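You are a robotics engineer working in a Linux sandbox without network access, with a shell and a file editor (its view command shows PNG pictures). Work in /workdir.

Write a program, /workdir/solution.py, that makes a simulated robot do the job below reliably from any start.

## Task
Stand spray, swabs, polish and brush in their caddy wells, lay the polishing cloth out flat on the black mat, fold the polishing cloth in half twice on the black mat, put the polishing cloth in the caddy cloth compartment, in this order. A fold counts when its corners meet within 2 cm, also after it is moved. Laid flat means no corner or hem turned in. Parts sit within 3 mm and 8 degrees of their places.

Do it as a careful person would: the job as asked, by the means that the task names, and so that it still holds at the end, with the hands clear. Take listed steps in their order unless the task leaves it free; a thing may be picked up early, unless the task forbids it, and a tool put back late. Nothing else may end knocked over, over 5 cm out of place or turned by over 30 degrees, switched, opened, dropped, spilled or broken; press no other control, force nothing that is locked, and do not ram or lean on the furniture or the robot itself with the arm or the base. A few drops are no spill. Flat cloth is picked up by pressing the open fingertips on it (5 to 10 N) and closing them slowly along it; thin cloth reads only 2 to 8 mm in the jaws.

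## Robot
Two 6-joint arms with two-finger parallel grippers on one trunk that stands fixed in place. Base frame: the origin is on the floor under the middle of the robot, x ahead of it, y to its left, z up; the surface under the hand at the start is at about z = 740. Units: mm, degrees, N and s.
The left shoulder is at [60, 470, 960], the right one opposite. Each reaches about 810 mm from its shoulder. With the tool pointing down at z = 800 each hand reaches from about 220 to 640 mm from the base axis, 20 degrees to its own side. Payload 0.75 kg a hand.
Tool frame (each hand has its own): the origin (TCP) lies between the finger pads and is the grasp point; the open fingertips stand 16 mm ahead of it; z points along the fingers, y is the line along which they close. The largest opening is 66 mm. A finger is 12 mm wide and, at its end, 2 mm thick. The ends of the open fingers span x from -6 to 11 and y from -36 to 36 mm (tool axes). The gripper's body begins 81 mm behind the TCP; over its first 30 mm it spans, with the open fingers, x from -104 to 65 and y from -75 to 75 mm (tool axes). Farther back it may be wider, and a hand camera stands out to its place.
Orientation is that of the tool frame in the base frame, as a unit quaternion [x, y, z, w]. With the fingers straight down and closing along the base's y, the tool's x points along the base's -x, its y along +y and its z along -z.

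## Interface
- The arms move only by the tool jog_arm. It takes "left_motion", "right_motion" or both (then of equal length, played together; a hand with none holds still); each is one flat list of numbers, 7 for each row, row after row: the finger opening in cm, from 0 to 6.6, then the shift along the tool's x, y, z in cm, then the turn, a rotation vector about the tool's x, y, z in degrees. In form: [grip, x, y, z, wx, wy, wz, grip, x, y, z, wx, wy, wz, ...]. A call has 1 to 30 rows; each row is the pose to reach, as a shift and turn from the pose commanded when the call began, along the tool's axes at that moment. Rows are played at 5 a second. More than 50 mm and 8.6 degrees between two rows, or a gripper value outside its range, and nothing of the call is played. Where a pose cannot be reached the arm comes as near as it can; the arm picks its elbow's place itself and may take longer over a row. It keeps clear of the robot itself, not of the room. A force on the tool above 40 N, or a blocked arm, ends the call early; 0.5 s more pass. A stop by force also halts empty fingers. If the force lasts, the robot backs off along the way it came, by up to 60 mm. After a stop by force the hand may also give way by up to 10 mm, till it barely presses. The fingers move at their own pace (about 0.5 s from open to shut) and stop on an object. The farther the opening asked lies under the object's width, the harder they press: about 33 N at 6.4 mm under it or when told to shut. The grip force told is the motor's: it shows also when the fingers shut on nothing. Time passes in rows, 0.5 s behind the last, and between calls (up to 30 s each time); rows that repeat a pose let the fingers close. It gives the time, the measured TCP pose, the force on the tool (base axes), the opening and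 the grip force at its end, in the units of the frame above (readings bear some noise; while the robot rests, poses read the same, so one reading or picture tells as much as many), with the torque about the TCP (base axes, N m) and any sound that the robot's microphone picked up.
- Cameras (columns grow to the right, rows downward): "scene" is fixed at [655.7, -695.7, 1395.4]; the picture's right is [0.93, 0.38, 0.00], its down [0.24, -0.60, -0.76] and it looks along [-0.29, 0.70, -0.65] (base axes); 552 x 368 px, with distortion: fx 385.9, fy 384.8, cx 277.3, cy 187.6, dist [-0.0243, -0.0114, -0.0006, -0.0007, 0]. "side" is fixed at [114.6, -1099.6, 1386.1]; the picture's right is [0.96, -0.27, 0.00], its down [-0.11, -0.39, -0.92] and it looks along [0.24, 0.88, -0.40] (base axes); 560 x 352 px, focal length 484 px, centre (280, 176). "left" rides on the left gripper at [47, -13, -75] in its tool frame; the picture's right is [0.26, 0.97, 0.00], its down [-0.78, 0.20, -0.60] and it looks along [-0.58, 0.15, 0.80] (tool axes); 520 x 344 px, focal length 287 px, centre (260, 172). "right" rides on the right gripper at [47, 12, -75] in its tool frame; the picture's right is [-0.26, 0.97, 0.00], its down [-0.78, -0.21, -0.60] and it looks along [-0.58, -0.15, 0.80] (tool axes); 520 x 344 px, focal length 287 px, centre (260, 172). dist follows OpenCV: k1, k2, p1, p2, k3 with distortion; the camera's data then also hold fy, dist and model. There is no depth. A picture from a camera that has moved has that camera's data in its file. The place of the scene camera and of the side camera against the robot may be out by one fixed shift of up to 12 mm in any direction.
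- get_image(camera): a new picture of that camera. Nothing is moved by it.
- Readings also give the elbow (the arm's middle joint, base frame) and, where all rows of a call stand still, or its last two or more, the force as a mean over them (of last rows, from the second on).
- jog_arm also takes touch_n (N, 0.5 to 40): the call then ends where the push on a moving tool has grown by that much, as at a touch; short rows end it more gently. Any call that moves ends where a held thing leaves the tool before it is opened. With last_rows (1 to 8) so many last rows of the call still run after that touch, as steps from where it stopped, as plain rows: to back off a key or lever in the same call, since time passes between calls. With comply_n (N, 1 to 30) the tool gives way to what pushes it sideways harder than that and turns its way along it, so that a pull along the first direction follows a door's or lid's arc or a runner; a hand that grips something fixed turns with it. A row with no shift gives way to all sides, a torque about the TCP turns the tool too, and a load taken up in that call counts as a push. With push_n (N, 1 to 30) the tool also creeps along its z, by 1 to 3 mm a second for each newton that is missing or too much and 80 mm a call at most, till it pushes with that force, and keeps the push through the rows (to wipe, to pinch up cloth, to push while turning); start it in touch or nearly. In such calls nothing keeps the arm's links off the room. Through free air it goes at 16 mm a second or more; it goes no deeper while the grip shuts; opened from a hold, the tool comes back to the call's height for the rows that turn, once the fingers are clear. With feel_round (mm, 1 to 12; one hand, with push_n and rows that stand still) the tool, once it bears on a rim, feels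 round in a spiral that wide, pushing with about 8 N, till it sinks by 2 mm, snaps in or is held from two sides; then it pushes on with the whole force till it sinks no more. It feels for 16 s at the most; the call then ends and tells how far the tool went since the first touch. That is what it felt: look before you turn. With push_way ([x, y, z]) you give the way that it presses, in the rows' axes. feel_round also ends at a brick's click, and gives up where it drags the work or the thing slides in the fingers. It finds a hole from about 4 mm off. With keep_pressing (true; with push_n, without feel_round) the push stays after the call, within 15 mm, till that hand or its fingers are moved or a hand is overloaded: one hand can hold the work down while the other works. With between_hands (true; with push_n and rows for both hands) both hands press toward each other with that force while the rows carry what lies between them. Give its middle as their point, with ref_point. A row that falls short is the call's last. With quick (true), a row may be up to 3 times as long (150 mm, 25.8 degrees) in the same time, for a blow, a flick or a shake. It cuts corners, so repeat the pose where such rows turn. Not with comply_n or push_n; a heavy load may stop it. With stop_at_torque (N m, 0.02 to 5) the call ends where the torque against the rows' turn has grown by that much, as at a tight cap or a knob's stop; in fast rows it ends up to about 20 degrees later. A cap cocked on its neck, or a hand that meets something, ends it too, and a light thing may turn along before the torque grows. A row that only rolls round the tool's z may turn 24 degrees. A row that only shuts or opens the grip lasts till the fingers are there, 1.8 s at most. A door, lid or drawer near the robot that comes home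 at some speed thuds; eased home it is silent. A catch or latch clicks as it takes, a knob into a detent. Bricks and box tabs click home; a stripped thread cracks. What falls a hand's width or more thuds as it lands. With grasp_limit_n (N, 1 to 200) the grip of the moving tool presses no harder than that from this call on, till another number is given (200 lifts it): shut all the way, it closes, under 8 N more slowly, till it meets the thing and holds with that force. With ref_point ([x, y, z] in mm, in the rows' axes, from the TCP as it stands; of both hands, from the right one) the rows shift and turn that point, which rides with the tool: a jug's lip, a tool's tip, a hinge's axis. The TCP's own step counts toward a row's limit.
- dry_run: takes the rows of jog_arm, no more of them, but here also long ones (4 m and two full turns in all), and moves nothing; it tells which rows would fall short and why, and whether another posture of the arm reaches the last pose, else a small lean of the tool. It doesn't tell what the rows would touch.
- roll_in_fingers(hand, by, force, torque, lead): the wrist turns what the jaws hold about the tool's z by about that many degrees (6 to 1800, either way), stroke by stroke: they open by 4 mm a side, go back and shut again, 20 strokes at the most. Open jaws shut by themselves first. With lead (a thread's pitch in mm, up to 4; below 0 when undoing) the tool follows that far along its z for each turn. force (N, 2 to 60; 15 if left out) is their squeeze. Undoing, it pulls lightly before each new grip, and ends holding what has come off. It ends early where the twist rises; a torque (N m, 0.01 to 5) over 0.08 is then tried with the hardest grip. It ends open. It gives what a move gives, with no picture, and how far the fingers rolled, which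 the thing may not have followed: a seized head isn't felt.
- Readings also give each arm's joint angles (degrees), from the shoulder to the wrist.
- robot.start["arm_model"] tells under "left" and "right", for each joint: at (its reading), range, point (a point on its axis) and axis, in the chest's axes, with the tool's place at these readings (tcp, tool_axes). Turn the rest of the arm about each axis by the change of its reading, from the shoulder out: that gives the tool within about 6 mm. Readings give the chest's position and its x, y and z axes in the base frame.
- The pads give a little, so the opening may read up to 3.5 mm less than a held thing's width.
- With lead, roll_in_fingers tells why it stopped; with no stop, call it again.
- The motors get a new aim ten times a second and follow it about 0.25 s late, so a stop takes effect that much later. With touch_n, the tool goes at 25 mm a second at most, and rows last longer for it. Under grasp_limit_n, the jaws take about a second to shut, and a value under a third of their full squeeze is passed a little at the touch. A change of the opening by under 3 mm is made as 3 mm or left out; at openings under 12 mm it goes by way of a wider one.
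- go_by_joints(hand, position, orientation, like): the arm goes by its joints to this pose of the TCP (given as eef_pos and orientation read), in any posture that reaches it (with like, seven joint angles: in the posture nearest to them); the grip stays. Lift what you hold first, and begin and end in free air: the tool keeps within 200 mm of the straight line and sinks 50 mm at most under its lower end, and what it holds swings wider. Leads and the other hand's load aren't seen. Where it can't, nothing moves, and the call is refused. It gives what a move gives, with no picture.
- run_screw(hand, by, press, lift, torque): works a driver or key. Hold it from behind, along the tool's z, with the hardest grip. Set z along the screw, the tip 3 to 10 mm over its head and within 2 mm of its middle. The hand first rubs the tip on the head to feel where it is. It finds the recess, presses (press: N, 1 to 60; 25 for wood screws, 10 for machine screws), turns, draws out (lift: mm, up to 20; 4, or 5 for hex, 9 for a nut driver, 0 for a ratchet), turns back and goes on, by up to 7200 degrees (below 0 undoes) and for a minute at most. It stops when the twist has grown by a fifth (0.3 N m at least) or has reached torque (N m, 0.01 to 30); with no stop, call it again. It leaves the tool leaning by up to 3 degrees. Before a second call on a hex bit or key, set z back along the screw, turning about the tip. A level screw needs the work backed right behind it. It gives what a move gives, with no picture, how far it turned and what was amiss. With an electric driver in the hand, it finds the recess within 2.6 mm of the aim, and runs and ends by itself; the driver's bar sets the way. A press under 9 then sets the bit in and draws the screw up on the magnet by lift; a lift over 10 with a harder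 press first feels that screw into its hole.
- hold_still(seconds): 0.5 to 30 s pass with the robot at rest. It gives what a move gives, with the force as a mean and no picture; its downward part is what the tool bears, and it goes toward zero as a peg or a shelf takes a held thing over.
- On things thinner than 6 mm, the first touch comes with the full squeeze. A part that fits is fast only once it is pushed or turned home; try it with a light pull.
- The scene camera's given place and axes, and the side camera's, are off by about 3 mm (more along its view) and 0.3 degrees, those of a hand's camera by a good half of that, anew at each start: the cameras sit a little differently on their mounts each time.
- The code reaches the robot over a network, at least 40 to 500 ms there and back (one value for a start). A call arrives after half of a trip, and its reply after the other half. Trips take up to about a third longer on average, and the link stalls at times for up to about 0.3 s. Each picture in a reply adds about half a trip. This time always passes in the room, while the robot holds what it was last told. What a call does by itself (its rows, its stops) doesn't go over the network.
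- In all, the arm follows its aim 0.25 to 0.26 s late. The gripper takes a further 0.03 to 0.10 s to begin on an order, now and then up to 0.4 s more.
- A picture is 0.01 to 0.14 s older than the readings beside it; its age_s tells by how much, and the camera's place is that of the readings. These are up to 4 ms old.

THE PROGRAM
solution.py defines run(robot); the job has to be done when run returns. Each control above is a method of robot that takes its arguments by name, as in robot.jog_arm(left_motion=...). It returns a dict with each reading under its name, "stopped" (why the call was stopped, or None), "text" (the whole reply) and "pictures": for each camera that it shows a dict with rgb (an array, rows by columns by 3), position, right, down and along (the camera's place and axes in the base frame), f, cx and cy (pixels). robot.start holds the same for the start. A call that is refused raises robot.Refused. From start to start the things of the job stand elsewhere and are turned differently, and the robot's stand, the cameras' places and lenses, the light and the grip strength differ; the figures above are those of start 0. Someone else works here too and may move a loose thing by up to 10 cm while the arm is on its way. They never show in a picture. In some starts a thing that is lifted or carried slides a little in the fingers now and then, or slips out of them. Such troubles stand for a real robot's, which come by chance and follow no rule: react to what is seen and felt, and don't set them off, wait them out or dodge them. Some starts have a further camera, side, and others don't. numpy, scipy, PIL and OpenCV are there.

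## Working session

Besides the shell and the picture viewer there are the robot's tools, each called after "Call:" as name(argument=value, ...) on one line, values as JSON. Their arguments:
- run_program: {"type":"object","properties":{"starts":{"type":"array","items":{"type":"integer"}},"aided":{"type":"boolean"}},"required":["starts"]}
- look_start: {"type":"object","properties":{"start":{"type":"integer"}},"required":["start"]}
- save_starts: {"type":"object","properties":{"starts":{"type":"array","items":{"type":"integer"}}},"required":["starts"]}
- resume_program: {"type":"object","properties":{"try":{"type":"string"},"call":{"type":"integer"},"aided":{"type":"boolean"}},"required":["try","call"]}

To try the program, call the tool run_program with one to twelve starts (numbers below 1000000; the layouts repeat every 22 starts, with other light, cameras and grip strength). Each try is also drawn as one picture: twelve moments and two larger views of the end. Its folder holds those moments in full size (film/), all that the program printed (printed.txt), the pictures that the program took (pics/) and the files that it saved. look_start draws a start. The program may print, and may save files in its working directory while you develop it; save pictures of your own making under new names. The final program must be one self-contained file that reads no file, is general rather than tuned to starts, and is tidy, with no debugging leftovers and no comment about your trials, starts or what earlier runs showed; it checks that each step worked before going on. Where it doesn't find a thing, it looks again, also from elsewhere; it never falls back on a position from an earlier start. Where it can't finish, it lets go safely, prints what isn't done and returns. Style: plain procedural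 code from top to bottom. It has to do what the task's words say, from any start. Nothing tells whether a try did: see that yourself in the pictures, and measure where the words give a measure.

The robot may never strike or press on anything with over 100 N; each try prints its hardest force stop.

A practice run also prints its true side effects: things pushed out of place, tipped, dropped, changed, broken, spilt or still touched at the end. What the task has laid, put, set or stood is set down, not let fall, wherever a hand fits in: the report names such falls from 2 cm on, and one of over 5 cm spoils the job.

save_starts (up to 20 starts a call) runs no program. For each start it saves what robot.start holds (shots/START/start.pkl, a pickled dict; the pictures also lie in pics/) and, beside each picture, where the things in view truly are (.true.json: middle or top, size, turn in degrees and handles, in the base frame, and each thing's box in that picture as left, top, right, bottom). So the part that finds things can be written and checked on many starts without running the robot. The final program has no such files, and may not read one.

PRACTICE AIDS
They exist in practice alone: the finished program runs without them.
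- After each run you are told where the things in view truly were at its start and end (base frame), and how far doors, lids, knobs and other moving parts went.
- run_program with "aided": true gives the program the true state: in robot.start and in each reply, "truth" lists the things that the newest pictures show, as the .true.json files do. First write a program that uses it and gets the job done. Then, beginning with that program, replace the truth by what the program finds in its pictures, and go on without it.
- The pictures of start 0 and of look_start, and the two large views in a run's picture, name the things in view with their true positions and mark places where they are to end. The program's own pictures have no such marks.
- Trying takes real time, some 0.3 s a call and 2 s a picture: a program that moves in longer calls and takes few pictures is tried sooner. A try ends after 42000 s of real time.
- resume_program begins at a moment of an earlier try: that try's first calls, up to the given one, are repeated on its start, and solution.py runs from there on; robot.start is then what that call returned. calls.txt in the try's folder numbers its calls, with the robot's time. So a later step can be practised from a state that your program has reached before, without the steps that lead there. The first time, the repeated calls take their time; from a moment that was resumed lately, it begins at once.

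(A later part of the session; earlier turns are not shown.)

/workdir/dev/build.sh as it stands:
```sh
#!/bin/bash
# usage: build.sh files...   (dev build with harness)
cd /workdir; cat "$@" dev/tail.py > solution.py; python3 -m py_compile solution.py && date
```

```bash
cd /workdir && wc -l src/*.py dev/v.py dev/common.py dev/tail.py && cat dev/b.sh && cat dev/v.py dev/common.py dev/tail.py
```

```text
  604 src/a_core.py
  367 src/b_bottles.py
  369 src/c_hands.py
  138 src/c_see.py
  436 src/d_cloth.py
   26 src/z_main.py
    7 dev/v.py
   25 dev/common.py
   44 dev/tail.py
 2016 total
cd /workdir; dev/build.sh src/a_core.py src/b_bottles.py src/c_see.py src/c_hands.py src/d_cloth.py src/z_main.py dev/common.py ${1:-dev/v.py}
STARTS=[836,837,843,844,846,848,851,852,853,854,855,856]
def variant(k):
    V.update(steps=14)
    V.update([dict(n=4,open=23.),dict(n=5,open=19.)][k%2])
    dbg('variant',V)
def stop_here(history,cloth,box):
    return len(_LOG)>700


import os
START=int(os.getcwd().split('start')[-1].split('_')[0]) if 'start' in os.getcwd() else 0
V={}
def mism(way=None):
    snap('scene'); t=truth('polishing')
    if not t: return ''
    c=np.array(t['own_corners']); d=lambda i,j:int(norm(c[i]-c[j]))
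    out='D%d,%d,%d,%d,%d,%d top%d'%(d(0,3),d(1,2),d(0,1),d(3,2),d(0,2),d(1,3),t['top_z']-740)
    if way is not None:
        l=np.c_[to_frame(np.r_[c[:,:2].mean(0),way],c),c[:,2]-740]; out+=' '+''.join('(%d,%d,%d)'%tuple(np.round(p)) for p in l)
    return out
def true_corner(p,r=25):
    t=truth('polishing')
    if not t: return ''
    d=norm(np.array(t['own_corners'])[:,:2]-p); return 'c%d:%d'%(d.argmin(),d.min()) if d.min()<r else ''
def report(history,cloth,box):
    I=lambda v:','.join('%d'%round(x) for x in v); m=mism(box.yaw if cloth.share<0.56 and history[-1:] and history[-1][:4] in('fold','stow') else None); t=truth('polishing')
    dbg('SEE',(history or ['-'])[-1],'s%.2f'%cloth.share,'%dx%d'%(box.depth,box.width),'S'+I(box.sides),'d'+I(box.dents),'h%d'%box.hollow,'o%.2f'%t['lies_open'] if t else '',m,'|',np.degrees(box.yaw),to_frame(frame('mat'),cloth.middle),tcloth())
def local(xy,way,near):
    snap('scene'); t=truth('polishing')
    if not t: return ''
    c=np.array(t['own_corners']); c=c[norm(c[:,:2]-near).argmin()]; return '(%d,%d,%d)'%(*np.round(to_frame(np.r_[xy,way],c)),c[2]-740)
def stop_here(*a): return False

# ================= development harness
import pickle as _pickle, traceback as _tb, time as _time
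np.set_printoptions(precision=1, suppress=True, linewidth=220)
_LOG = []; _OUT = []
def dbg(*a):
    s = f"[{len(_LOG)} t{S.reading['time_s']:.0f}] " + " ".join(f"{x:.2f}" if isinstance(x, (float, np.floating)) else str(x) for x in a)
    _OUT.append(s)
    if getattr(S, 'echo', False): print(s)
def truth(name):
    for t in getattr(S, 'truth', []):
        if t['name'].startswith(name): return t
def tcloth():
    t = truth('polishing')
    return (np.array(t['own_corners']).astype(int).tolist(), t['lies_open'], t['top_z']) if t else None
TRUE = {'spray': 'spray', 'swabs': 'swab', 'polish': 'polish b', 'brush': 'lens'}
def checkpoint(name, **extra):
    dbg('CHECKPOINT', name); _pickle.dump(({k: v for k, v in vars(S).items() if k not in ('robot', 'views')}, extra), open(f'cp_{name}.pkl', 'wb'))
def restore(robot, path):
    st, extra = _pickle.load(open('/workdir/runs/' + path, 'rb')); vars(S).update(st); S.robot = robot; return extra
class _Proxy:
    def __init__(self, robot):
        self._r = robot; self.start = robot.start; self.Refused = robot.Refused
        S.truth = robot.start.get('truth', [])
    def __getattr__(self, name):
        def call(**kw):
            r = getattr(self._r, name)(**kw)
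            if 'truth' in r: S.truth = r['truth']
            slim = dict(r); slim['pictures'] = {k: {a: b for a, b in p.items() if a != 'rgb'} for k, p in r.get('pictures', {}).items()}
            if name != 'dry_run':
                _LOG.append((name, kw, slim))
                extra = [l for l in r.get('text', '').split('\n') if l and not l.startswith(('left_', 'right_', 'chest', 'time_s', 'taken', 'stops so far', 'stopped in', 'left joints', 'right joints'))]
                if extra or r.get('stopped'): dbg('   REPLY', r.get('stopped'), extra)
            return r
        return call
_run = run
def run(robot):
    t0 = _time.time()
    try: _run(_Proxy(robot))
    except Exception:
        _OUT.append(_tb.format_exc()); print(_tb.format_exc()[-60:])
    finally:
        _OUT.append(f'real {_time.time() - t0:.0f}')
        _pickle.dump((robot.start, _LOG, {k: v for k, v in vars(S).items() if k not in ('robot', 'views')}), open('log.pkl', 'wb')); open('dbg.txt', 'w').write('\n'.join(_OUT) + '\n')
```

```bash
cd /workdir && cat src/c_hands.py
```

```text
# ---------------------------------------------------------------- handling cloth
# A grip is the place of the fingertips on the table with the tool's yaw and lean: (xy, yaw, lean).

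# balls that enclose a hand: middle in the tool's frame, and radius
HAND_BALLS = np.array([(-80, 0, -112, 30), (0, -40, -95, 34), (0, 40, -95, 34), (45, 0, -85, 20),
                       (0, 0, -150, 45), (0, 0, -200, 45), (0, 0, -40, 26)], float)
PLATFORM_FRONT, PLATFORM_TOP = 173.0, 848.0
SIGN = {"left": 1, "right": -1}
# height of the fingertips when they close on a ridge, and by how much they lift it at first
RIDGE, LIFT = 15.0, 12.0


def hand_gap(first, second):
    a, b = (p + HAND_BALLS[:, :3] @ axes.T for p, axes in (first, second))
    return (norm(a[:, None] - b) - HAND_BALLS[:, 3] - HAND_BALLS[:, 3:]).min()


def room_between(goals):
    """The free room between the hands at their (position, axes), both truly and as the robot reads them."""
    return min(hand_gap(*goals.values()), hand_gap(*(as_read(hand, *goal) for hand, goal in goals.items())))


def tip_pose(grip, height=0.0):
    """The tool pose whose lowest fingertip edge is this high over the grip's place."""
    xy, yaw, lean = grip
    axes = tool_axes(yaw, lean)
    return at(xy, TABLE + height) - TIP * axes[:, 2] - np.interp(lean, [-0.15, 0.15], [-6, 9]) * axes[:, 0], axes


def clear_of_room(p, axes, lowest=CADDY_TOP):
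    """The hand's body keeps off the robot's platform and the caddy, and elsewhere well above lowest."""
    middles, radii = p + HAND_BALLS[:-1, :3] @ axes.T, HAND_BALLS[:-1, 3:]
    over_caddy = (np.abs(to_frame(frame("caddy"), middles)) < CADDY_HALF + radii).all(1)
    x, _, z = (middles - radii).T
    return (z > np.where(x < PLATFORM_FRONT, PLATFORM_TOP, np.where(over_caddy, CADDY_TOP, lowest) + 12)).all()


def grip_options(hand, xy, yaws, turn=0.0, end=None):
    """The grips at a place that the hand reaches and can then turn on its way to end, each with a cost."""
    now, later, options = outward(hand, xy), outward(hand, xy if end is None else end), []
    for yaw in now + wrap(np.asarray(yaws) - now):
        twist = max(abs(yaw - now), abs(yaw + turn - later))
        for lean in np.radians(np.arange(-28, 41, 4)) if twist < 2.6 else []:
            poses = [tip_pose((xy, yaw, lean), height) for height in (0, 50)]
            if all(reachable(hand, *goal) for goal in poses) and clear_of_room(*poses[0]):
                options.append((abs(lean) + lean ** 2 + 0.05 * twist ** 2, (xy, yaw, lean)))
    return sorted(options, key=lambda option: option[0])


def best_grips(options, room=17.0, heights=()):
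    """The cheapest grips of one or two hands that leave this room between them, also at these heights, or None."""
    for choice in sorted(product(*options.values()), key=lambda choice: sum(cost for cost, _ in choice)):
        grips = {hand: grip for hand, (_, grip) in zip(options, choice)}
        poses = ({hand: air_pose(hand, grip, height) if height else tip_pose(grip) for hand, grip in grips.items()}
                 for height in (0, *heights))
        if len(grips) == 1 or all(room_between(goals) > room for goals in poses):
            return grips
    return None


def air_pose(hand, grip, height, way=None, roll=0.0):
    """Holds the fingertips over a grip's place, tipped towards the heading way by roll, or as reach demands."""
    p, axes = tip_pose(grip, height)
    tip, out = p + TIP * axes[:, 2], outward(hand, p)
    way = out if way is None else way
    limits = -0.6, max(0.6, roll + 0.1)
    tips = (tipped(tipped(axes, way, np.clip(angle, *limits)), out, abs(angle - np.clip(angle, *limits)))
            for angle in sorted(np.arange(-1.48, 1.5, 0.04), key=lambda angle: abs(angle - roll)))
    poses = ((tip - TIP * option[:, 2], option) for option in tips)
    return next((goal for goal in poses if reachable(hand, *goal) and (height > 60 or clear_of_room(*goal, TABLE))), (p, axes))


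def shifted(grips, shift):
    return {hand: (xy + shift, yaw, lean) for hand, (xy, yaw, lean) in grips.items()}


def between(first, last, share):
    """Grips part of the way from first to last; the line between two hands turns rather than shortens."""
    middles = [np.mean([grip[0] for grip in grips.values()], 0) for grips in (first, last)]
    grips = {}
    for hand in first:
        a, b = first[hand][0] - middles[0], last[hand][0] - middles[1]
        arm = direction(heading(a) + share * wrap(heading(b) - heading(a))) * (norm(a) + share * (norm(b) - norm(a)))
        grips[hand] = (middles[0] + share * (middles[1] - middles[0]) + arm,
                       *(u + share * (v - u) for u, v in zip(first[hand][1:], last[hand][1:])))
    return grips


def nudge(shifts, speed):
    """Moves each hand by its shift."""
    move({hand: [(aim(hand)[0] + shift, aim(hand)[1])] for hand, shift in shifts.items()}, speed)


def lower(goals, slope=UP):
    """Takes the hands down a slope to their (position, axes) while working off the sideways error."""
    drop = max(pose(hand)[0][2] - goal[0][2] for hand, goal in goals.items())
    for height in np.linspace(drop, 0, int(max(drop, 0) / 7) + 2)[1:]:
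        for hand in goals:
            rebase(hand, 0.7, 0.4)
        move({hand: [(p + height * slope, axes)] for hand, (p, axes) in goals.items()}, 45 * norm(slope))


def press(hand, force):
    """Presses the fingertips down; they stay pressed until the hand is moved."""
    play({hand: [(*aim(hand), S.opening[hand])] * 10}, push_n=force,
         push_way=[float(v) for v in -S.command[hand][1][2]])


def work_fingers(hands, opening, force, anchor=np.zeros(3)):
    """Slowly takes the pressing fingertips to an opening; the finger on the side of anchor stays where it is."""
    for _ in range(3):
        count = int(max(abs(grip_width(hand) - opening) for hand in hands) / 4.5) + 2
        rows = {hand: [(aim(hand)[0] + anchor * (grip_width(hand) - width) / 2, aim(hand)[1], width)
                       for width in [*np.linspace(grip_width(hand), opening, count)[1:], opening]] for hand in hands}
        if not play(rows, **({"push_n": force} if force else {})):
            break


def hover(cloth, grips, opening, radius):
    """Brings the fingertips over their places, after a look at the outline within a radius of each.

    Returns the poses just above the cloth, or None if it is no longer there.
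    """
    move({hand: [air_pose(hand, grip, 170), air_pose(hand, grip, 115)] for hand, grip in grips.items()},
         openings={hand: opening for hand in grips})
    shifts = {hand: sight_shift(look(hand), cloth, grip[0], radius) for hand, grip in grips.items()}
    dbg("shifts", shifts)
    if any(shift is None for shift in shifts.values()):
        return None
    goals = {hand: tip_pose((xy + shifts[hand], yaw, lean), 6) for hand, (xy, yaw, lean) in grips.items()}
    move({hand: [(p + 35 * UP, axes)] for hand, (p, axes) in goals.items()})
    return goals


def touch_down(goals, force):
    lower(goals)
    for hand in goals if force else []:
        press(hand, force)
    dbg("pressed", {hand: (pose(hand)[0] - goals[hand][0], S.opening[hand] and snap(hand) and "") for hand in goals})


def rise(goals, height, speed=40.0):
    """Lifts pressing hands off the table, to this height above their (position, axes)."""
    nudge({hand: height * UP for hand in goals}, speed)
    for hand in goals:
        rebase(hand, 0.8, 0.3)
    move({hand: [(p + height * UP, axes)] for hand, (p, axes) in goals.items()}, speed)


def put_back(goals, opening):
    """Sets down what the fingers have caught, and spreads it out again."""
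    lower(goals)
    work_fingers(goals, 16.0, 0)
    for hand in goals:
        press(hand, 6.0)
    work_fingers(goals, opening, 6.0)
    rise(goals, 28)


def pinch(cloth, grips, opening, radius, force=7.0, thickest=5.0, anchor=np.zeros(3)):
    """Presses the open fingertips on the cloth and closes them along it; tells whether every hand holds it."""
    def holds(most):
        return all(0.7 < grip_width(hand) < most for hand in grips)

    goals = hover(cloth, grips, opening, radius)
    if not goals:
        return False
    touch_down(goals, force)
    work_fingers(grips, 0.0, force, anchor)
    goals = {hand: (p + anchor * opening / 2, axes) for hand, (p, axes) in goals.items()}
    if max(map(grip_width, grips)) > thickest:
        dbg("thick", [grip_width(hand) for hand in grips])
        play({hand: [(*aim(hand), 0.0)] * 10 for hand in grips})
    dbg("shut", [grip_width(hand) for hand in grips])
    if holds(thickest + 1):
        rise(goals, 28)
    if holds(thickest):
        return True
    dbg("TRY put back", [grip_width(hand) for hand in grips], mism())
    put_back(goals, opening + 10)
    return False


def plan_ridge(first, last):
    """The left hand's pose over its grip first that lets the right hand come nearest, and that one's grips up to last."""
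    (spine, left_yaw, _), (hem, yaw, _) = first, last
    way = at(unit(hem - spine), 0)
    tip = at(spine, TABLE + 28) + 3 * way
    leaned = [rot(roll * way) @ tipped(tool_axes(left_yaw), heading(way), angle)
              for roll, angle in product((0, 0.15, -0.15, 0.3), np.arange(0.8, 0.2, -0.04))]
    raised = [(tip - TIP * axes[:, 2], axes) for axes in leaned]
    raised = [goal for goal in raised if reachable("left", *goal) and clear_of_room(*goal, TABLE)]

    def beside(lefts, xy):
        return next(((left, grip) for (_, grip), left in product(grip_options("right", xy, [yaw]), lefts)
                     if room_between({"left": left, "right": tip_pose(grip, RIDGE + LIFT)}) > 22), None)

    for xy in np.linspace(spine + 40 * way[:2], hem, 16):
        if choice := beside(raised, xy):
            return choice[0], [found[1] for xy in np.linspace(xy, hem, V["n"])[:-1] if (found := beside(choice[:1], xy))] + [last]
    return tip_pose(first, 28), [last]


def cloth_beyond(hand, out):
    """How far the cloth reaches beyond the pressing fingertips in the direction out."""
    p, axes = pose(hand)
    tip = p + TIP * axes[:, 2] + (9 if axes[2, 0] < 0 else -6) * axes[:, 0]
    lines = tip + np.arange(-18, 19, 6)[:, None, None] * axes[:, 1] + np.arange(0, 14, 0.5)[:, None] * out
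    return 0.5 * np.median((cloth_layers([snap(hand)], lines, tip[2] - 1)[0] > 0.35).sum(1))


def pinch_spine(goal, out):
    """The left hand pinches a fold right at its edge, as farther in it would get the top layer alone."""
    p, axes = goal
    for attempt in range(5):
        left = {"left": (p, axes)}
        go("left", left["left"][0] + 22 * UP, axes, 80, 35.0)
        touch_down(left, 6.0)
        beyond = cloth_beyond("left", out)
        dbg("TRY beyond", beyond)
        if beyond > 6 and attempt < 2:
            rise(left, 14)
            p = p + min(beyond - 3.5, 5) * out
            continue
        work_fingers(left, 0.0, 6.0)
        dbg("shut", grip_width("left"), snap("left") and "", snap("right") and "", mism())
        if 2.15 < grip_width("left") < 6:
            rise(left, 22)
            return True
        p = p + (2 if grip_width("left") > 0.7 and beyond > 2 else -4) * out
        put_back(left, 41.0)
    return False


def walk_ridge(stations):
    """The right hand closes on a ridge at each of these grips in turn; tells whether it ends up holding two layers.

    In between, the fingers open only so far that they still keep the ridge upright.
    """
    p, axes = tip_pose(stations[0], RIDGE + LIFT + 2)
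    go("right", p - 26 * axes[:, 2], axes, 80, 40.0)
    go("right", p, axes, 60)
    for index, grip in enumerate(stations):
        right = {"right": tip_pose(grip, RIDGE)}
        if index:
            work_fingers(right, V["open"], 0)
            go("right", *tip_pose(grip, RIDGE + 4), 35)
        lower(right)
        settle(right)
        dbg("air", pose("right")[0] - right["right"][0], snap("right") and "")
        work_fingers(right, 3.0, 0)
        dbg("step", grip_width("right"), snap("right") and "", mism())
        if index < 2:
            rise(right, LIFT / (index + 1))
    for _ in range(3):
        work_fingers(right, 14.0, 0)
        work_fingers(right, 0.0, 0)
        dbg("step", grip_width("right"), snap("right") and "", mism())
        if grip_width("right") < 5:
            break
    return 2.7 < grip_width("right") < 6


def pinch_both_layers(cloth, grips):
    """The left hand lifts a spine into a ridge, and the right hand carries this on, pinch by pinch, to the open edge.

    So both layers bend at the same place. Returns None if both hands hold, else the kind of failure.
    """
    goals = hover(cloth, grips, 35.0, 170)
    if not goals:
        return "miss"
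    seen = {hand: shifted(grips, (goals[hand][0] - tip_pose(grips[hand])[0])[:2])[hand] for hand in HANDS}
    way = at(unit(seen["right"][0] - seen["left"][0]), 0)
    raised, stations = plan_ridge(*seen.values())
    aside = aim("right")[0] + 25 * way + 10 * UP, aim("right")[1]
    go("right", *aside)
    if not pinch_spine(goals["left"], -way):
        return "miss"
    go("left", *raised, 40)
    settle({"left": raised}, 2.5, 2)
    dbg("TRY tip", int(np.degrees(np.arccos(-raised[1][2, 2]))), [int(norm(xy - seen["left"][0])) for xy, _, _ in stations], mism())
    if walk_ridge(stations):
        return None
    work_fingers(["right"], 40.0, 0)
    move({"right": [(aim("right")[0] + 36 * UP + 8 * way, aim("right")[1]), aside]}, 60)
    put_back({"left": goals["left"]}, 50.0)
    return "slip"


def stroke(cloth, grips, shifts):
    """Presses the shut fingertips on the cloth and draws it along by each hand's shift; tells whether it was there."""
    goals = hover(cloth, grips, 0.0, 80)
    if goals:
        touch_down(goals, 4.0)
        nudge(shifts, 30)
        rise({hand: (p + shifts[hand], axes) for hand, (p, axes) in goals.items()}, 28, 20)
    return bool(goals)


def stretch(cloth, places, inset, distance):
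    """Presses the shut fingertips inside a left and a right place of the outline, and draws each out by distance.

    They ease off before they rise, or the cloth would be left askew. Tells whether the hands reach the places.
    """
    out, options = at(unit(places[0] - places[1]), 0), {}
    for hand, place in zip(HANDS, places):
        xy, end = (place + (share * distance - inset) * SIGN[hand] * out[:2] for share in (0, 0.8))
        options[hand] = [(cost, (xy, *grip[1:])) for cost, grip in grip_options(hand, end, [outward(hand, xy)])[:2]]
    grips = best_grips(options)
    if goals := grips and hover(cloth, grips, 0.0, 60):
        touch_down(goals, 8.0)
        nudge({hand: distance * SIGN[hand] * out for hand in HANDS}, 12)
        S.reading = S.robot.hold_still(seconds=2)
        dbg("ironed", mism())
        nudge({hand: -11 * SIGN[hand] * out for hand in HANDS}, 20)
        rise({hand: (p + (distance - 11) * SIGN[hand] * out, axes) for hand, (p, axes) in goals.items()}, 28, 20)
    return bool(grips)


def carry(stations, way, speed):
    """Takes the holding hands through stations of (grips, height, roll towards the heading way)."""
    move({hand: [air_pose(hand, grips[hand], height, way, roll) for grips, height, roll in stations]
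          for hand in stations[0][0]}, speed)
    for hand in stations[0][0]:
        rebase(hand, 0.5, 0.3)


def drag_lay(grips, ends, way, path):
    """Lifts pinched cloth till it hangs, and lays it out behind the hands as they come back against the heading way.

    The path holds their distances from the ends, their heights and their rolls.
    """
    reach, top, _ = path[0]
    above = shifted(ends, min(reach, 210) * direction(way))
    carry([(grips, top / 2, 0), (grips, top, 0)], way, 90)
    carry([(between(grips, above, share), top, 0) for share in (0.25, 0.5, 0.75, 1)], way, 90)
    for index, (distance, height, roll) in enumerate(path):
        distance = next((d for d in range(distance, distance - 60, -10) if all(
            reachable(hand, *air_pose(hand, grip, height, way)) for hand, grip in shifted(ends, d * direction(way)).items())), distance)
        carry([(shifted(ends, distance * direction(way)), height, roll)], way, 80)
        if index == 0:
            S.reading = S.robot.hold_still(seconds=1)
        if index in (0, len(path) - 1): dbg("hang" if index == 0 else "lay", [grip_width(hand) for hand in grips], mism(way))


def let_go(ends, way, height=7.0, roll=0.35):
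    """Lowers the pinched cloth, opens the fingers and draws them back."""
    lower({hand: air_pose(hand, grip, height, way, roll) for hand, grip in ends.items()})
    work_fingers(ends, 24.0, 0)
    backs = shifted(ends, -30 * np.tan(roll) * direction(way))
    move({hand: [air_pose(hand, grip, height + 42, way, roll)] for hand, grip in backs.items()}, 60)


def smooth_out(ends, inward):
    """Sets a pinched hem down and spreads it out.

    The fingertips land moving towards the heading inward, so that the hem stays behind instead of turning under.
    """
    sweep = 14 * at(direction(inward), 0)
    goals = {hand: tip_pose(grip, 5.0) for hand, grip in shifted(ends, sweep[:2]).items()}
    lower(goals, UP - sweep / 22)
    work_fingers(ends, 16.0, 0)
    for hand in ends:
        press(hand, 6.0)
    dbg("down", mism())
    work_fingers(ends, 56.0, 6.0)
    rise(goals, 50, 80)
```

```bash
cd /workdir && sed -n 1,420p src/d_cloth.py
```

```text
# ---------------------------------------------------------------- spreading the cloth

# distance from the end, height and roll of the hands while they lay down what hangs from them
SPREAD_PATH = ((360, 285, 0), (265, 230, 0), (75, 45, 0), (0, 28, 0))
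HALF_PATH = ((205, 160, 0), (145, 125, 0.2), (35, 25, 0.4), (0, 18, 0.6))
QUARTER_PATH = ((195, 158, 0.7), (195, 140, 0.7), (160, 126, 0.7), (130, 106, 0.7), (85, 66, 0.8), (35, 25, 0.8),
                (0, 18, 0.8))
HEM, INSET, ALONG_HEM = 5.0, 23.0, 8.0
ASKEW, BACKWARDS = 0.52, 3.17


def on_mat(x, y):
    """The place x behind the nearest line of the mat on which the hands work, and y left of its middle."""
    return from_frame(frame("mat"), (max(20 - MAT_HALF[0], 242 - frame("mat")[0]) + x, y))


def best_y():
    """How far left of the mat's middle both hands work best, with the fingers clear of the caddy."""
    return np.clip(-40 - frame("mat")[1], -25, 10)


def within_reach(hand, xy):
    arm = xy - SHOULDER[hand][:2]
    return xy - unit(arm) * max(norm(arm) - 565, 0)


def lies_on_mat(cloth):
    return (np.abs(to_frame(frame("mat"), cloth.edge)) < MAT_HALF + 4).all()


def hem_end(corner, sign):
    """A corner as the end of the hem that leaves it anticlockwise (1) or clockwise (-1).

    Gives the point, and the headings along that hem and across it.
    """
    return corner.point, corner.bisector - sign * np.pi / 4, corner.bisector + sign * np.pi / 4


def pinch_place(point, along, across):
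    """Where to pinch beside the end of a hem, and the yaws that close across the hem."""
    return point + ALONG_HEM * direction(along) + INSET * direction(across), [along, along + np.pi]


def pull(cloth, corner, end):
    """Draws a corner over the mat to the place end; tells whether a hand could reach it."""
    for hand, sign in product(("right", "left"), (1, -1)):
        goal = within_reach(hand, end)
        turn = np.clip(0.7 * wrap(frame("mat")[2] - 0.9 - corner.bisector), -0.8, 0.8)
        grips = best_grips({hand: grip_options(hand, *pinch_place(*hem_end(corner, sign)), turn, goal)})
        if grips:
            if pinch(cloth, grips, 35.0, 45, thickest=9):
                ends = {hand: (goal, grips[hand][1] + turn, 0.0)}
                carry([(between(grips, ends, share), 25, 0) for share in (0.3, 0.6, 1)], None, 100)
                smooth_out(ends, hem_end(corner, sign)[2] + turn)
            return True
    return False


def uncurl(cloth):
    """Draws the cloth's nearest lobe away from its raised edge, so that a corner curled under there trails out.

    The edge is raised where some view shows cloth outside it. Returns the step's name, or None if there is no
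    such edge within reach.
    """
    tip = cloth.edge[cloth.edge[:, 0] < cloth.edge[:, 0].min() + 22].mean(0)
    xy = tip + 26 * unit(cloth.middle - tip)
    outside = np.fmax.reduce(cloth_layers(cloth.views, cloth.edge - 6 * cloth.inward, TABLE + 2))
    raised = cloth.edge[(outside > 0.5) & (norm(cloth.edge - tip) < 65)]
    if len(raised) < 12:
        return None
    away = unit(unit(cloth.middle - xy) + 2 * unit(xy - raised.mean(0)))
    xy = xy + 4 * away
    dbg("TRY uncurl", len(raised), int(np.degrees(heading(away))), local(xy, heading(away), tip))
    for hand in HANDS[::-1]:
        if grips := best_grips({hand: grip_options(hand, xy, [outward(hand, xy)])}):
            return "uncurl" if stroke(cloth, grips, {hand: 50 * at(away, 0)}) else "miss"
    return None


def make_hold(score, places, length, facing, crosswise=None, thickest=9.0):
    """Two places to lift the cloth by, anticlockwise, with the promise of laying it flat and the length between them.

    crosswise is the added cost of closing along the hem rather than across it; None rules that out.
    """
    crosswise = 0.4 if crosswise is None and not facing else crosswise
    return SimpleNamespace(score=score, places=places, length=length, facing=facing, crosswise=crosswise,
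                           thickest=thickest)


def spread(cloth, hold, goal=None):
    """Lifts the cloth at two places and lays it out on the mat; returns the step's name, or None if out of reach.

    A hem that faces the robot stays on its side. Otherwise the hands go away from the robot, so that the
    corners that hang lowest come to lie where they are best reached.
    """
    yaw = frame("mat")[2] + (0 if hold.facing else 0.15)
    middle = on_mat(25, best_y()) if hold.facing else on_mat(max(275, 545 - on_mat(0, 0)[0]), best_y() + 20)
    middle, yaw = goal or (middle, yaw)
    for hands in (HANDS,) if hold.facing else (HANDS[::-1], HANDS):
        places, options, turns, corners = dict(zip(hands, hold.places)), {}, {}, {}
        if abs(wrap(heading(places["left"][0] - places["right"][0]) - np.pi / 2)) > 1.75:
            continue
        for hand in HANDS:
            point, along, across = places[hand]
            corners[hand] = middle + SIGN[hand] * hold.length / 2 * direction(yaw + np.pi / 2)
            turns[hand] = wrap(yaw - SIGN[hand] * np.pi / 2 - along)
            options[hand] = grip_options(hand, *pinch_place(point, along, across), turns[hand], corners[hand])
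            if hold.crosswise is not None:
                options[hand] += [(cost + hold.crosswise, grip) for cost, grip in
                                  grip_options(hand, *pinch_place(point, across, along), turns[hand], corners[hand])]
        grips = best_grips(options, 23.0, (160, 285))
        if grips:
            S.held = [grip[0] for grip in grips.values()]
            if not pinch(cloth, grips, 35.0, 45, thickest=hold.thickest):
                return "miss"
            ends = {hand: (from_frame(np.r_[corners[hand], turns[hand]], xy - places[hand][0]), start + turns[hand], 0)
                    for hand, (xy, start, _) in grips.items()}
            level = best_grips({hand: grip_options(hand, xy, [end]) for hand, (xy, end, _) in ends.items()})
            way = yaw if hold.facing else yaw + np.pi
            drag_lay(grips, level or ends, way, SPREAD_PATH)
            if level:
                smooth_out(level, way)
            else:
                let_go(ends, yaw, roll=0.0)
            S.held = list(corners.values())
            return "spread" if hold.facing else "turn"
    return None


def find_holds(cloth, corners):
    """Pairs of places at which two hands might lift the cloth.

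    Best are both ends of a hem, then a corner and a place along its hem, then any two tips far apart.
    """
    holds, count = [], len(cloth.edge)

    def add(weights, score, places, length):
        holds.extend(make_hold(weight * score, places, length, facing) for weight, facing in zip(weights, (True, False)))

    for a, b in permutations(corners, 2):
        arc, chord, places = (b.index - a.index) % count, norm(a.point - b.point), [hem_end(a, 1), hem_end(b, -1)]
        likely = np.exp(-((arc - SIDE + 8) / 40) ** 2) * ramp(chord, 130, 245) ** 2 * ramp(chord, SIDE + 20, SIDE + 8)
        add((1.6, 0.6), likely * a.quality * b.quality, places, SIDE - 3)
        if arc < count / 2 and chord > 180:
            add((0.006, 0.02), (chord / SIDE) ** 2 * (0.5 + a.quality + b.quality), places, min(chord - 15, 335))
    for corner, sign, arc in product(corners, (1, -1), range(280, 160, -22)):
        hem = cloth.edge[(corner.index + sign * np.arange(arc)) % count]
        along = heading(hem[-30] - hem[-1])
        place = (hem[-1], along, along - sign * np.pi / 2)
        innermost = pinch_place(*place)[0] + 16 * direction(place[2])
        if cv2.pointPolygonTest(cloth.edge.astype(np.float32), tuple(innermost), True) > 4:
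            score = corner.quality * (arc / 280) ** 2 * ramp(norm(hem[-1] - hem[0]) / arc, 0.88, 0.97)
            add((0.07, 0.25), score, [hem_end(corner, sign), place][::sign], arc)
    return [hold for hold in holds if hold.score > 0.001]


def side_hold(cloth, box, side, score, facing, deeper=0.0, **options):
    """A hold at the ends of the straight part of the outline's near (0) or far (2) side, or that much deeper."""
    along = heading(box.corners[side] - box.corners[side - 1])
    across = along + np.pi / 2
    onward, off = to_frame(np.r_[box.corners[side], along], cloth.edge).T
    first, last = (cloth.edge[(sign * onward - 4 * np.abs(off)).argmax()] + deeper * direction(across) for sign in (-1, 1))
    places = [(first, along, across), (last, along + np.pi, across)]
    return make_hold(score, places, min(norm(last - first), SIDE) - 3, facing, **options)


def near_side_whole(box, most):
    return box.sides[::2].min() > SIDE - 18 and max(box.hollow, *box.dents[::3]) < most


def open_up(cloth, box, last, dice):
    """Takes one step with a cloth that does not lie flat; returns its name.

    The places that were held last count for less, as they did not lead to a flat cloth. A turn has
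    brought fresh corners near, so the next step spreads the cloth from there.
    """
    corners = find_corners(cloth)
    for corner in corners:
        fresh = min([ramp(norm(corner.point - xy), 40, 100) for xy in S.held], default=1)
        corner.blunt = corner.quality < 0.5
        corner.quality = (corner.quality + 0.05) * (0.3 + 0.7 * fresh) * dice.uniform(0.8, 1)
    corners.sort(key=lambda corner: -corner.quality)
    S.held = []
    dbg("corners", [(c.point, round(c.quality, 2), true_corner(c.point)) for c in corners if c.quality > 0.1 or true_corner(c.point)])
    for corner in corners if last in (None, "uncurl") else []:
        inward = cloth.middle - corner.point
        if inward[0] > max(0.65 * norm(inward), 55 if last is None else 35):
            if corner.blunt and last is None and (step := uncurl(cloth)):
                return step
            if pull(cloth, corner, on_mat(55, min(to_frame(frame("mat"), corner.point)[1] + 140, 120))):
                return "pull"
    holds = find_holds(cloth, corners)
    if last == "turn" and cloth.share > 0.6:
        holds.append(side_hold(cloth, box, 0, 0.08, True))
    elif last in ("draw", "iron") and cloth.share > 0.85:
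        holds.append(side_hold(cloth, box, 0, 9, near_side_whole(box, 13) and dice.random() < 0.7))
    holds.sort(key=lambda hold: -hold.score * (0.02 if last == "turn" and not hold.facing else 1))
    for rank, hold in enumerate(holds):
        labels = [true_corner(place[0]) for place in hold.places]
        if step := spread(cloth, hold):
            dbg("hold", rank, hold.score, int(hold.length), labels)
            return step
    if any(pull(cloth, corner, on_mat(100, 0) + 0.3 * (corner.point - cloth.middle)) for corner in corners):
        return "pull"
    raise Unfinished("the cloth lies out of reach")


def draw_flat(cloth, box):
    """Draws the cloth away by its far corners, which unrolls the near hem; tells whether there was room for it."""
    _, right, left, _ = box.corners
    along = unit(left - right)
    away = np.array([along[1], -along[0]])
    depth = to_frame(np.r_[(left + right) / 2, heading(away)], cloth.edge)[:, 0]
    near = (depth < -SIDE / 2) & (cloth.inward @ away > 0.6)
    distance = np.clip(2 * (SIDE + depth[near].max()) + 20, 40, 110) if near.any() else 110
    x, y = to_frame(frame("mat"), (left + right) / 2)
    x = next(x for x in np.arange(min(x + distance, MAT_HALF[0] - 70), -400, -4)
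             if norm(from_frame(frame("mat"), (x - SIDE / 2, best_y() + SIDE / 2)) - SHOULDER["left"][:2]) < 626)
    distance = x - to_frame(frame("mat"), (left + right) / 2)[0]
    y += np.clip(best_y() - y, -distance / 3, distance / 3)
    yaw = heading(away) + np.clip(wrap(frame("mat")[2] - heading(away)), -distance / 600, distance / 600)
    goal, now = np.r_[from_frame(frame("mat"), (x, y)), yaw], np.r_[(left + right) / 2, heading(away)]
    grips, shifts = {}, {}
    for hand, back in product(HANDS, range(110, 10, -8)):
        place = np.array([-back, SIGN[hand] * (norm(left - right) / 2 - 14)])
        start, end = from_frame(now, place), from_frame(goal, place + [0, SIGN[hand] * (SIDE - norm(left - right)) / 2])
        options = grip_options(hand, end, [outward(hand, end)])
        if options and options[0][1][2] < 0.65 and reachable(hand, *tip_pose((start, *options[0][1][1:]))):
            grips[hand], shifts[hand] = (start, *options[0][1][1:]), at(end - start, 0)
    dbg("draw_flat", distance, {hand: (to_frame(now, grips[hand][0]), shifts[hand]) for hand in grips})
    if distance < 25 or len(grips) < 2:
        return False
    if stroke(cloth, grips, shifts):
        S.held = [xy + distance * away for xy in S.held]
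    return True


def is_flat(cloth, box, slack):
    """No corner or hem is turned in, and no side falls short by more than slack."""
    return (cloth.share > 0.94 and box.hollow < 10 and box.dents.max() < 12 and box.sides.min() > SIDE - slack
            and lies_on_mat(cloth))


def flatten(cloth, box, history):
    """Takes one step with a cloth that lies nearly flat; returns its name, or None if none is of use.

    Ironing takes out the creases between the ends of the shorter diagonal.
    """
    recent = list(takewhile(lambda step: step in ("draw", "iron"), history[::-1]))
    S.ironed = S.ironed if "iron" in recent else []
    far_side_whole = box.sides[1] > SIDE - 28 and box.dents[1:3].max() < (24 if "turn" in history else 12)
    if cloth.share > 0.8 and far_side_whole and not (near_side_whole(box, 9) and lies_on_mat(cloth)):
        if recent.count("draw") < 2 and draw_flat(cloth, box):
            return "draw"
    if cloth.share < 0.92 or box.dents[::3].max() > 14 or box.dents.max() > 24:
        return None
    missing = SIDE * np.sqrt(2) - norm(box.tips[:2] - box.tips[2:])
    right = missing.argmax()
    slack = (box.sides.min() < SIDE - 14 or box.hollow > 10 or box.dents.max() > 12
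             or right not in S.ironed and missing[right] > (18 if S.ironed and "turn" not in history else 10))
    distance = np.clip(missing[right] / 2 + 13, 19, 32)
    if slack and S.ironed.count(right) < 2 and stretch(cloth, box.tips[[right + 2, right]], 9, distance):
        S.ironed.append(right)
        return "iron"
    return None


# ---------------------------------------------------------------- folding and stowing the cloth

def line_grips(line, insets, end, across_end, wider=0.0):
    """Grips at the ends of a fold's line (left end first), and the same grips with the line's middle at end."""
    across = heading(line[0] - line[1])
    turn = wrap(across_end - across)
    places = {hand: xy - SIGN[hand] * inset * direction(across) for hand, xy, inset in zip(HANDS, line, insets)}
    span = norm(places["left"] - places["right"]) + wider
    ends = {hand: end + SIGN[hand] * span / 2 * direction(across_end) for hand in HANDS}
    grips = best_grips({hand: grip_options(hand, places[hand], [across, across + np.pi], turn, ends[hand])
                        for hand in HANDS}, 24.0)
    return grips, grips and {hand: (ends[hand], yaw + turn, lean * (hand == "left"))
                             for hand, (_, yaw, lean) in grips.items()}


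def fold_first(cloth, box):
    """Lifts the cloth by the middles of its side hems and lays it down doubled; returns the step's name.

    It is laid askew, so that both hands reach the next fold's line.
    """
    near_right, far_right, far_left, near_left = box.corners
    way = frame("mat")[2] - ASKEW
    middle = on_mat(np.clip(410 - on_mat(0, 0)[0], 135, 150), np.clip(-50 - frame("mat")[1], -24, -12))
    end = middle - SIDE / 4 * direction(way)
    creased = np.sign(np.mean([(xy - cloth.middle) @ direction(box.yaw) for xy in S.held] or [0]))
    line = [(near + far) / 2 + creased * 0.35 * np.clip(296 - side, 0, 12) * unit(far - near)
            for near, far, side in ((near_left, far_left, box.sides[2]), (near_right, far_right, box.sides[0]))]
    dbg("line", creased, box.sides)
    grips, ends = line_grips(line, (HEM, HEM), end, way + np.pi / 2)
    if not grips:
        return None
    if not pinch(cloth, grips, 34.0, 170):
        return "miss"
    drag_lay(grips, ends, way, HALF_PATH)
    let_go(ends, way, roll=0.6)
    S.held, S.hem_way = [grip[0] for grip in ends.values()], way
    return "fold1"


def straighten(cloth, box):
    """Draws the ends of the doubled cloth apart, nearer to its shorter side; tells whether the hands reach them."""
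    across, along = to_frame(np.r_[cloth.middle, box.yaw], cloth.edge).T
    for line in (np.clip(2 * (box.sides[3] - box.sides[1]), -40, 25), 0):
        ends = cloth.edge[[(SIGN[hand] * along - 2 * np.abs(across - line)).argmax() for hand in HANDS]]
        if stretch(cloth, ends, 20, (SIDE - norm(ends[0] - ends[1])) / 2 + 20):
            return True
    return False


def fold_second(cloth, box):
    """The left hand takes the spine and the right hand both layers of the open edge; returns the step's name."""
    near_right, far_right, far_left, near_left = box.corners
    spine, hem = (near_left + near_right) / 2, (far_left + far_right) / 2 + unit(far_left - far_right)
    end = on_mat(max(150, 400 - on_mat(0, 0)[0]), np.clip(-45 - frame("mat")[1], -60, 80))
    grips, ends = line_grips([spine, hem], (2.5, 17.0), end, BACKWARDS - np.pi / 2, 8.0)
    if not grips:
        return None
    if failure := pinch_both_layers(cloth, grips):
        return failure
    dbg("half", [grip_width(hand) for hand in HANDS], snap("left") and "", mism())
    # the farther the hand rolls over, the less the layers stagger, and leaning lets it roll farther
    ends["right"] = (*ends["right"][:2], -0.38)
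    drag_lay(grips, ends, BACKWARDS, QUARTER_PATH)
    let_go(ends, BACKWARDS, 9.5, 0.8)
    S.held = [grip[0] for grip in ends.values()]
    return "fold2"


def unfold(cloth, box, folds, misses):
    """Opens the last fold again: spreads the cloth from the free hem of its top layer. Returns the step's name.

    Two layers in the jaws would stay folded, so after such a miss the hands pinch deeper and the other way round.
    """
    facing = direction(box.yaw)[0] < 0.4
    deeper = 12.5 * ((folds == 2) + 2 * (not facing) + misses)
    hold = side_hold(cloth, box, 2, 9, facing, deeper, crosswise=0.8 * (-1) ** misses,
                     thickest=2.95 if folds == 1 and misses < 2 else 9.0)
    goal = (on_mat(14 + deeper, np.clip(40 - frame("mat")[1], 0, 105)), -0.24) if folds == 2 else None
    step = spread(cloth, hold, goal)
    dbg("TRY unfold", facing, deeper, int(hold.length), step)
    if step == "spread" and folds == 2:
        S.hem_way, step = goal[1] - np.pi / 2, "unfold"
    return step


def trail(points, towards):
    """The headings that a cloth takes up while it is drawn along these points."""
    headings = [towards]
    for step in np.diff(points, axis=0):
        headings.append(headings[-1] + norm(step) / 140 * np.sin(heading(step) - headings[-1]))
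    return np.array(headings)


def stow(cloth, box):
    """Takes the folded cloth by its closed corner and draws it over the wall into the compartment."""
    closed, _, loose, _ = box.corners
    towards, final = heading(closed - loose), frame("caddy")[2] + np.pi / 4
    inner, force, height = 30.0, 4.0, 42.0
    opening, inward = inner + 10, -direction(towards)
    xy = closed + (inner - opening / 2) * inward
    start = closed + inner * inward
    end = from_frame(frame("caddy"), COMPARTMENT + [78, 84] - 0.5 * inner)
    routes = []
    for x, y in product(range(-150, -20, 10), range(-160, -20, 20)):
        via = from_frame(frame("caddy"), (x, y))
        points = np.r_[np.linspace(start, via, 9), np.linspace(via, end, 9)[1:]]
        headings = trail(points, towards)
        routes.append((300 * abs(headings[-1] - final) + norm(via - start) + norm(end - via), points, headings))
    _, points, headings = min(routes, key=lambda route: route[0])
    dbg("route", to_frame(frame("caddy"), points[[0, 8, 16]]).ravel(), np.degrees(headings[[0, 8, 16]] - final))
    grips = best_grips({"left": grip_options("left", xy, [towards - np.pi / 2], final - towards, end)})
    if grips and pinch(cloth, grips, opening, 100, force, 9, at(inward, 0)):
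        _, yaw, lean = grips["left"]
        ends = {"left": (end, yaw + final - towards, 0.0)}
        carry([({"left": (point, yaw + now - towards, lean * max(1 - k / 6, 0))}, height, 0.4 * ramp(k, 8, 13))
               for k, (point, now) in enumerate(zip(points, headings))], final, 60)
        dbg("lay", grip_width("left"), mism())
        let_go(ends, final, 16, 0.4)
    return bool(grips)


def is_half(cloth, box):
    return 0.44 < cloth.share < 0.56 and box.depth < 158 and 280 < box.width < 310 and box.dents.max() < 13


def is_quarter(cloth, box):
    return 0.235 < cloth.share < 0.29 and max(box.depth, box.width) < 168 and box.dents[2] < 12 and box.dents.max() < 20


def in_compartment(cloth):
    dbg("in_compartment", to_frame(frame("caddy"), cloth.middle) - COMPARTMENT, (to_frame(frame("caddy"), cloth.edge) - COMPARTMENT).min(0), (to_frame(frame("caddy"), cloth.edge) - COMPARTMENT).max(0))
    return (np.abs(to_frame(frame("caddy"), cloth.middle) - COMPARTMENT) < 45).all()


def fold_and_stow_cloth():
    """Looks at the cloth, takes the step that its shape calls for, and looks again."""
    folds, history, dice = 0, [], np.random.default_rng(0)
    S.held, S.ironed, S.hem_way = [], [], frame("mat")[2] - ASKEW
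    for _ in range(V["steps"]):
        park(*HANDS)
        loosen("caddy", 3, 0.02)
        cloth = see_cloth()
        if not cloth:
            raise Unfinished("the cloth was not found")
        folds = min(folds, 0 if cloth.share > 0.7 else 1 if cloth.share > 0.38 else 2)
        box = fit_box(cloth, (frame("mat")[2], S.hem_way, BACKWARDS)[folds])
        misses = len(list(takewhile(lambda step: step == "miss", history[::-1])))
        last = history[-1 - misses] if len(history) > misses else None
        report(history, cloth, box); checkpoint(str(len(history)), history=history, folds=folds)
        if stop_here(history, cloth, box) or folds == 2 and in_compartment(cloth):
            return
```

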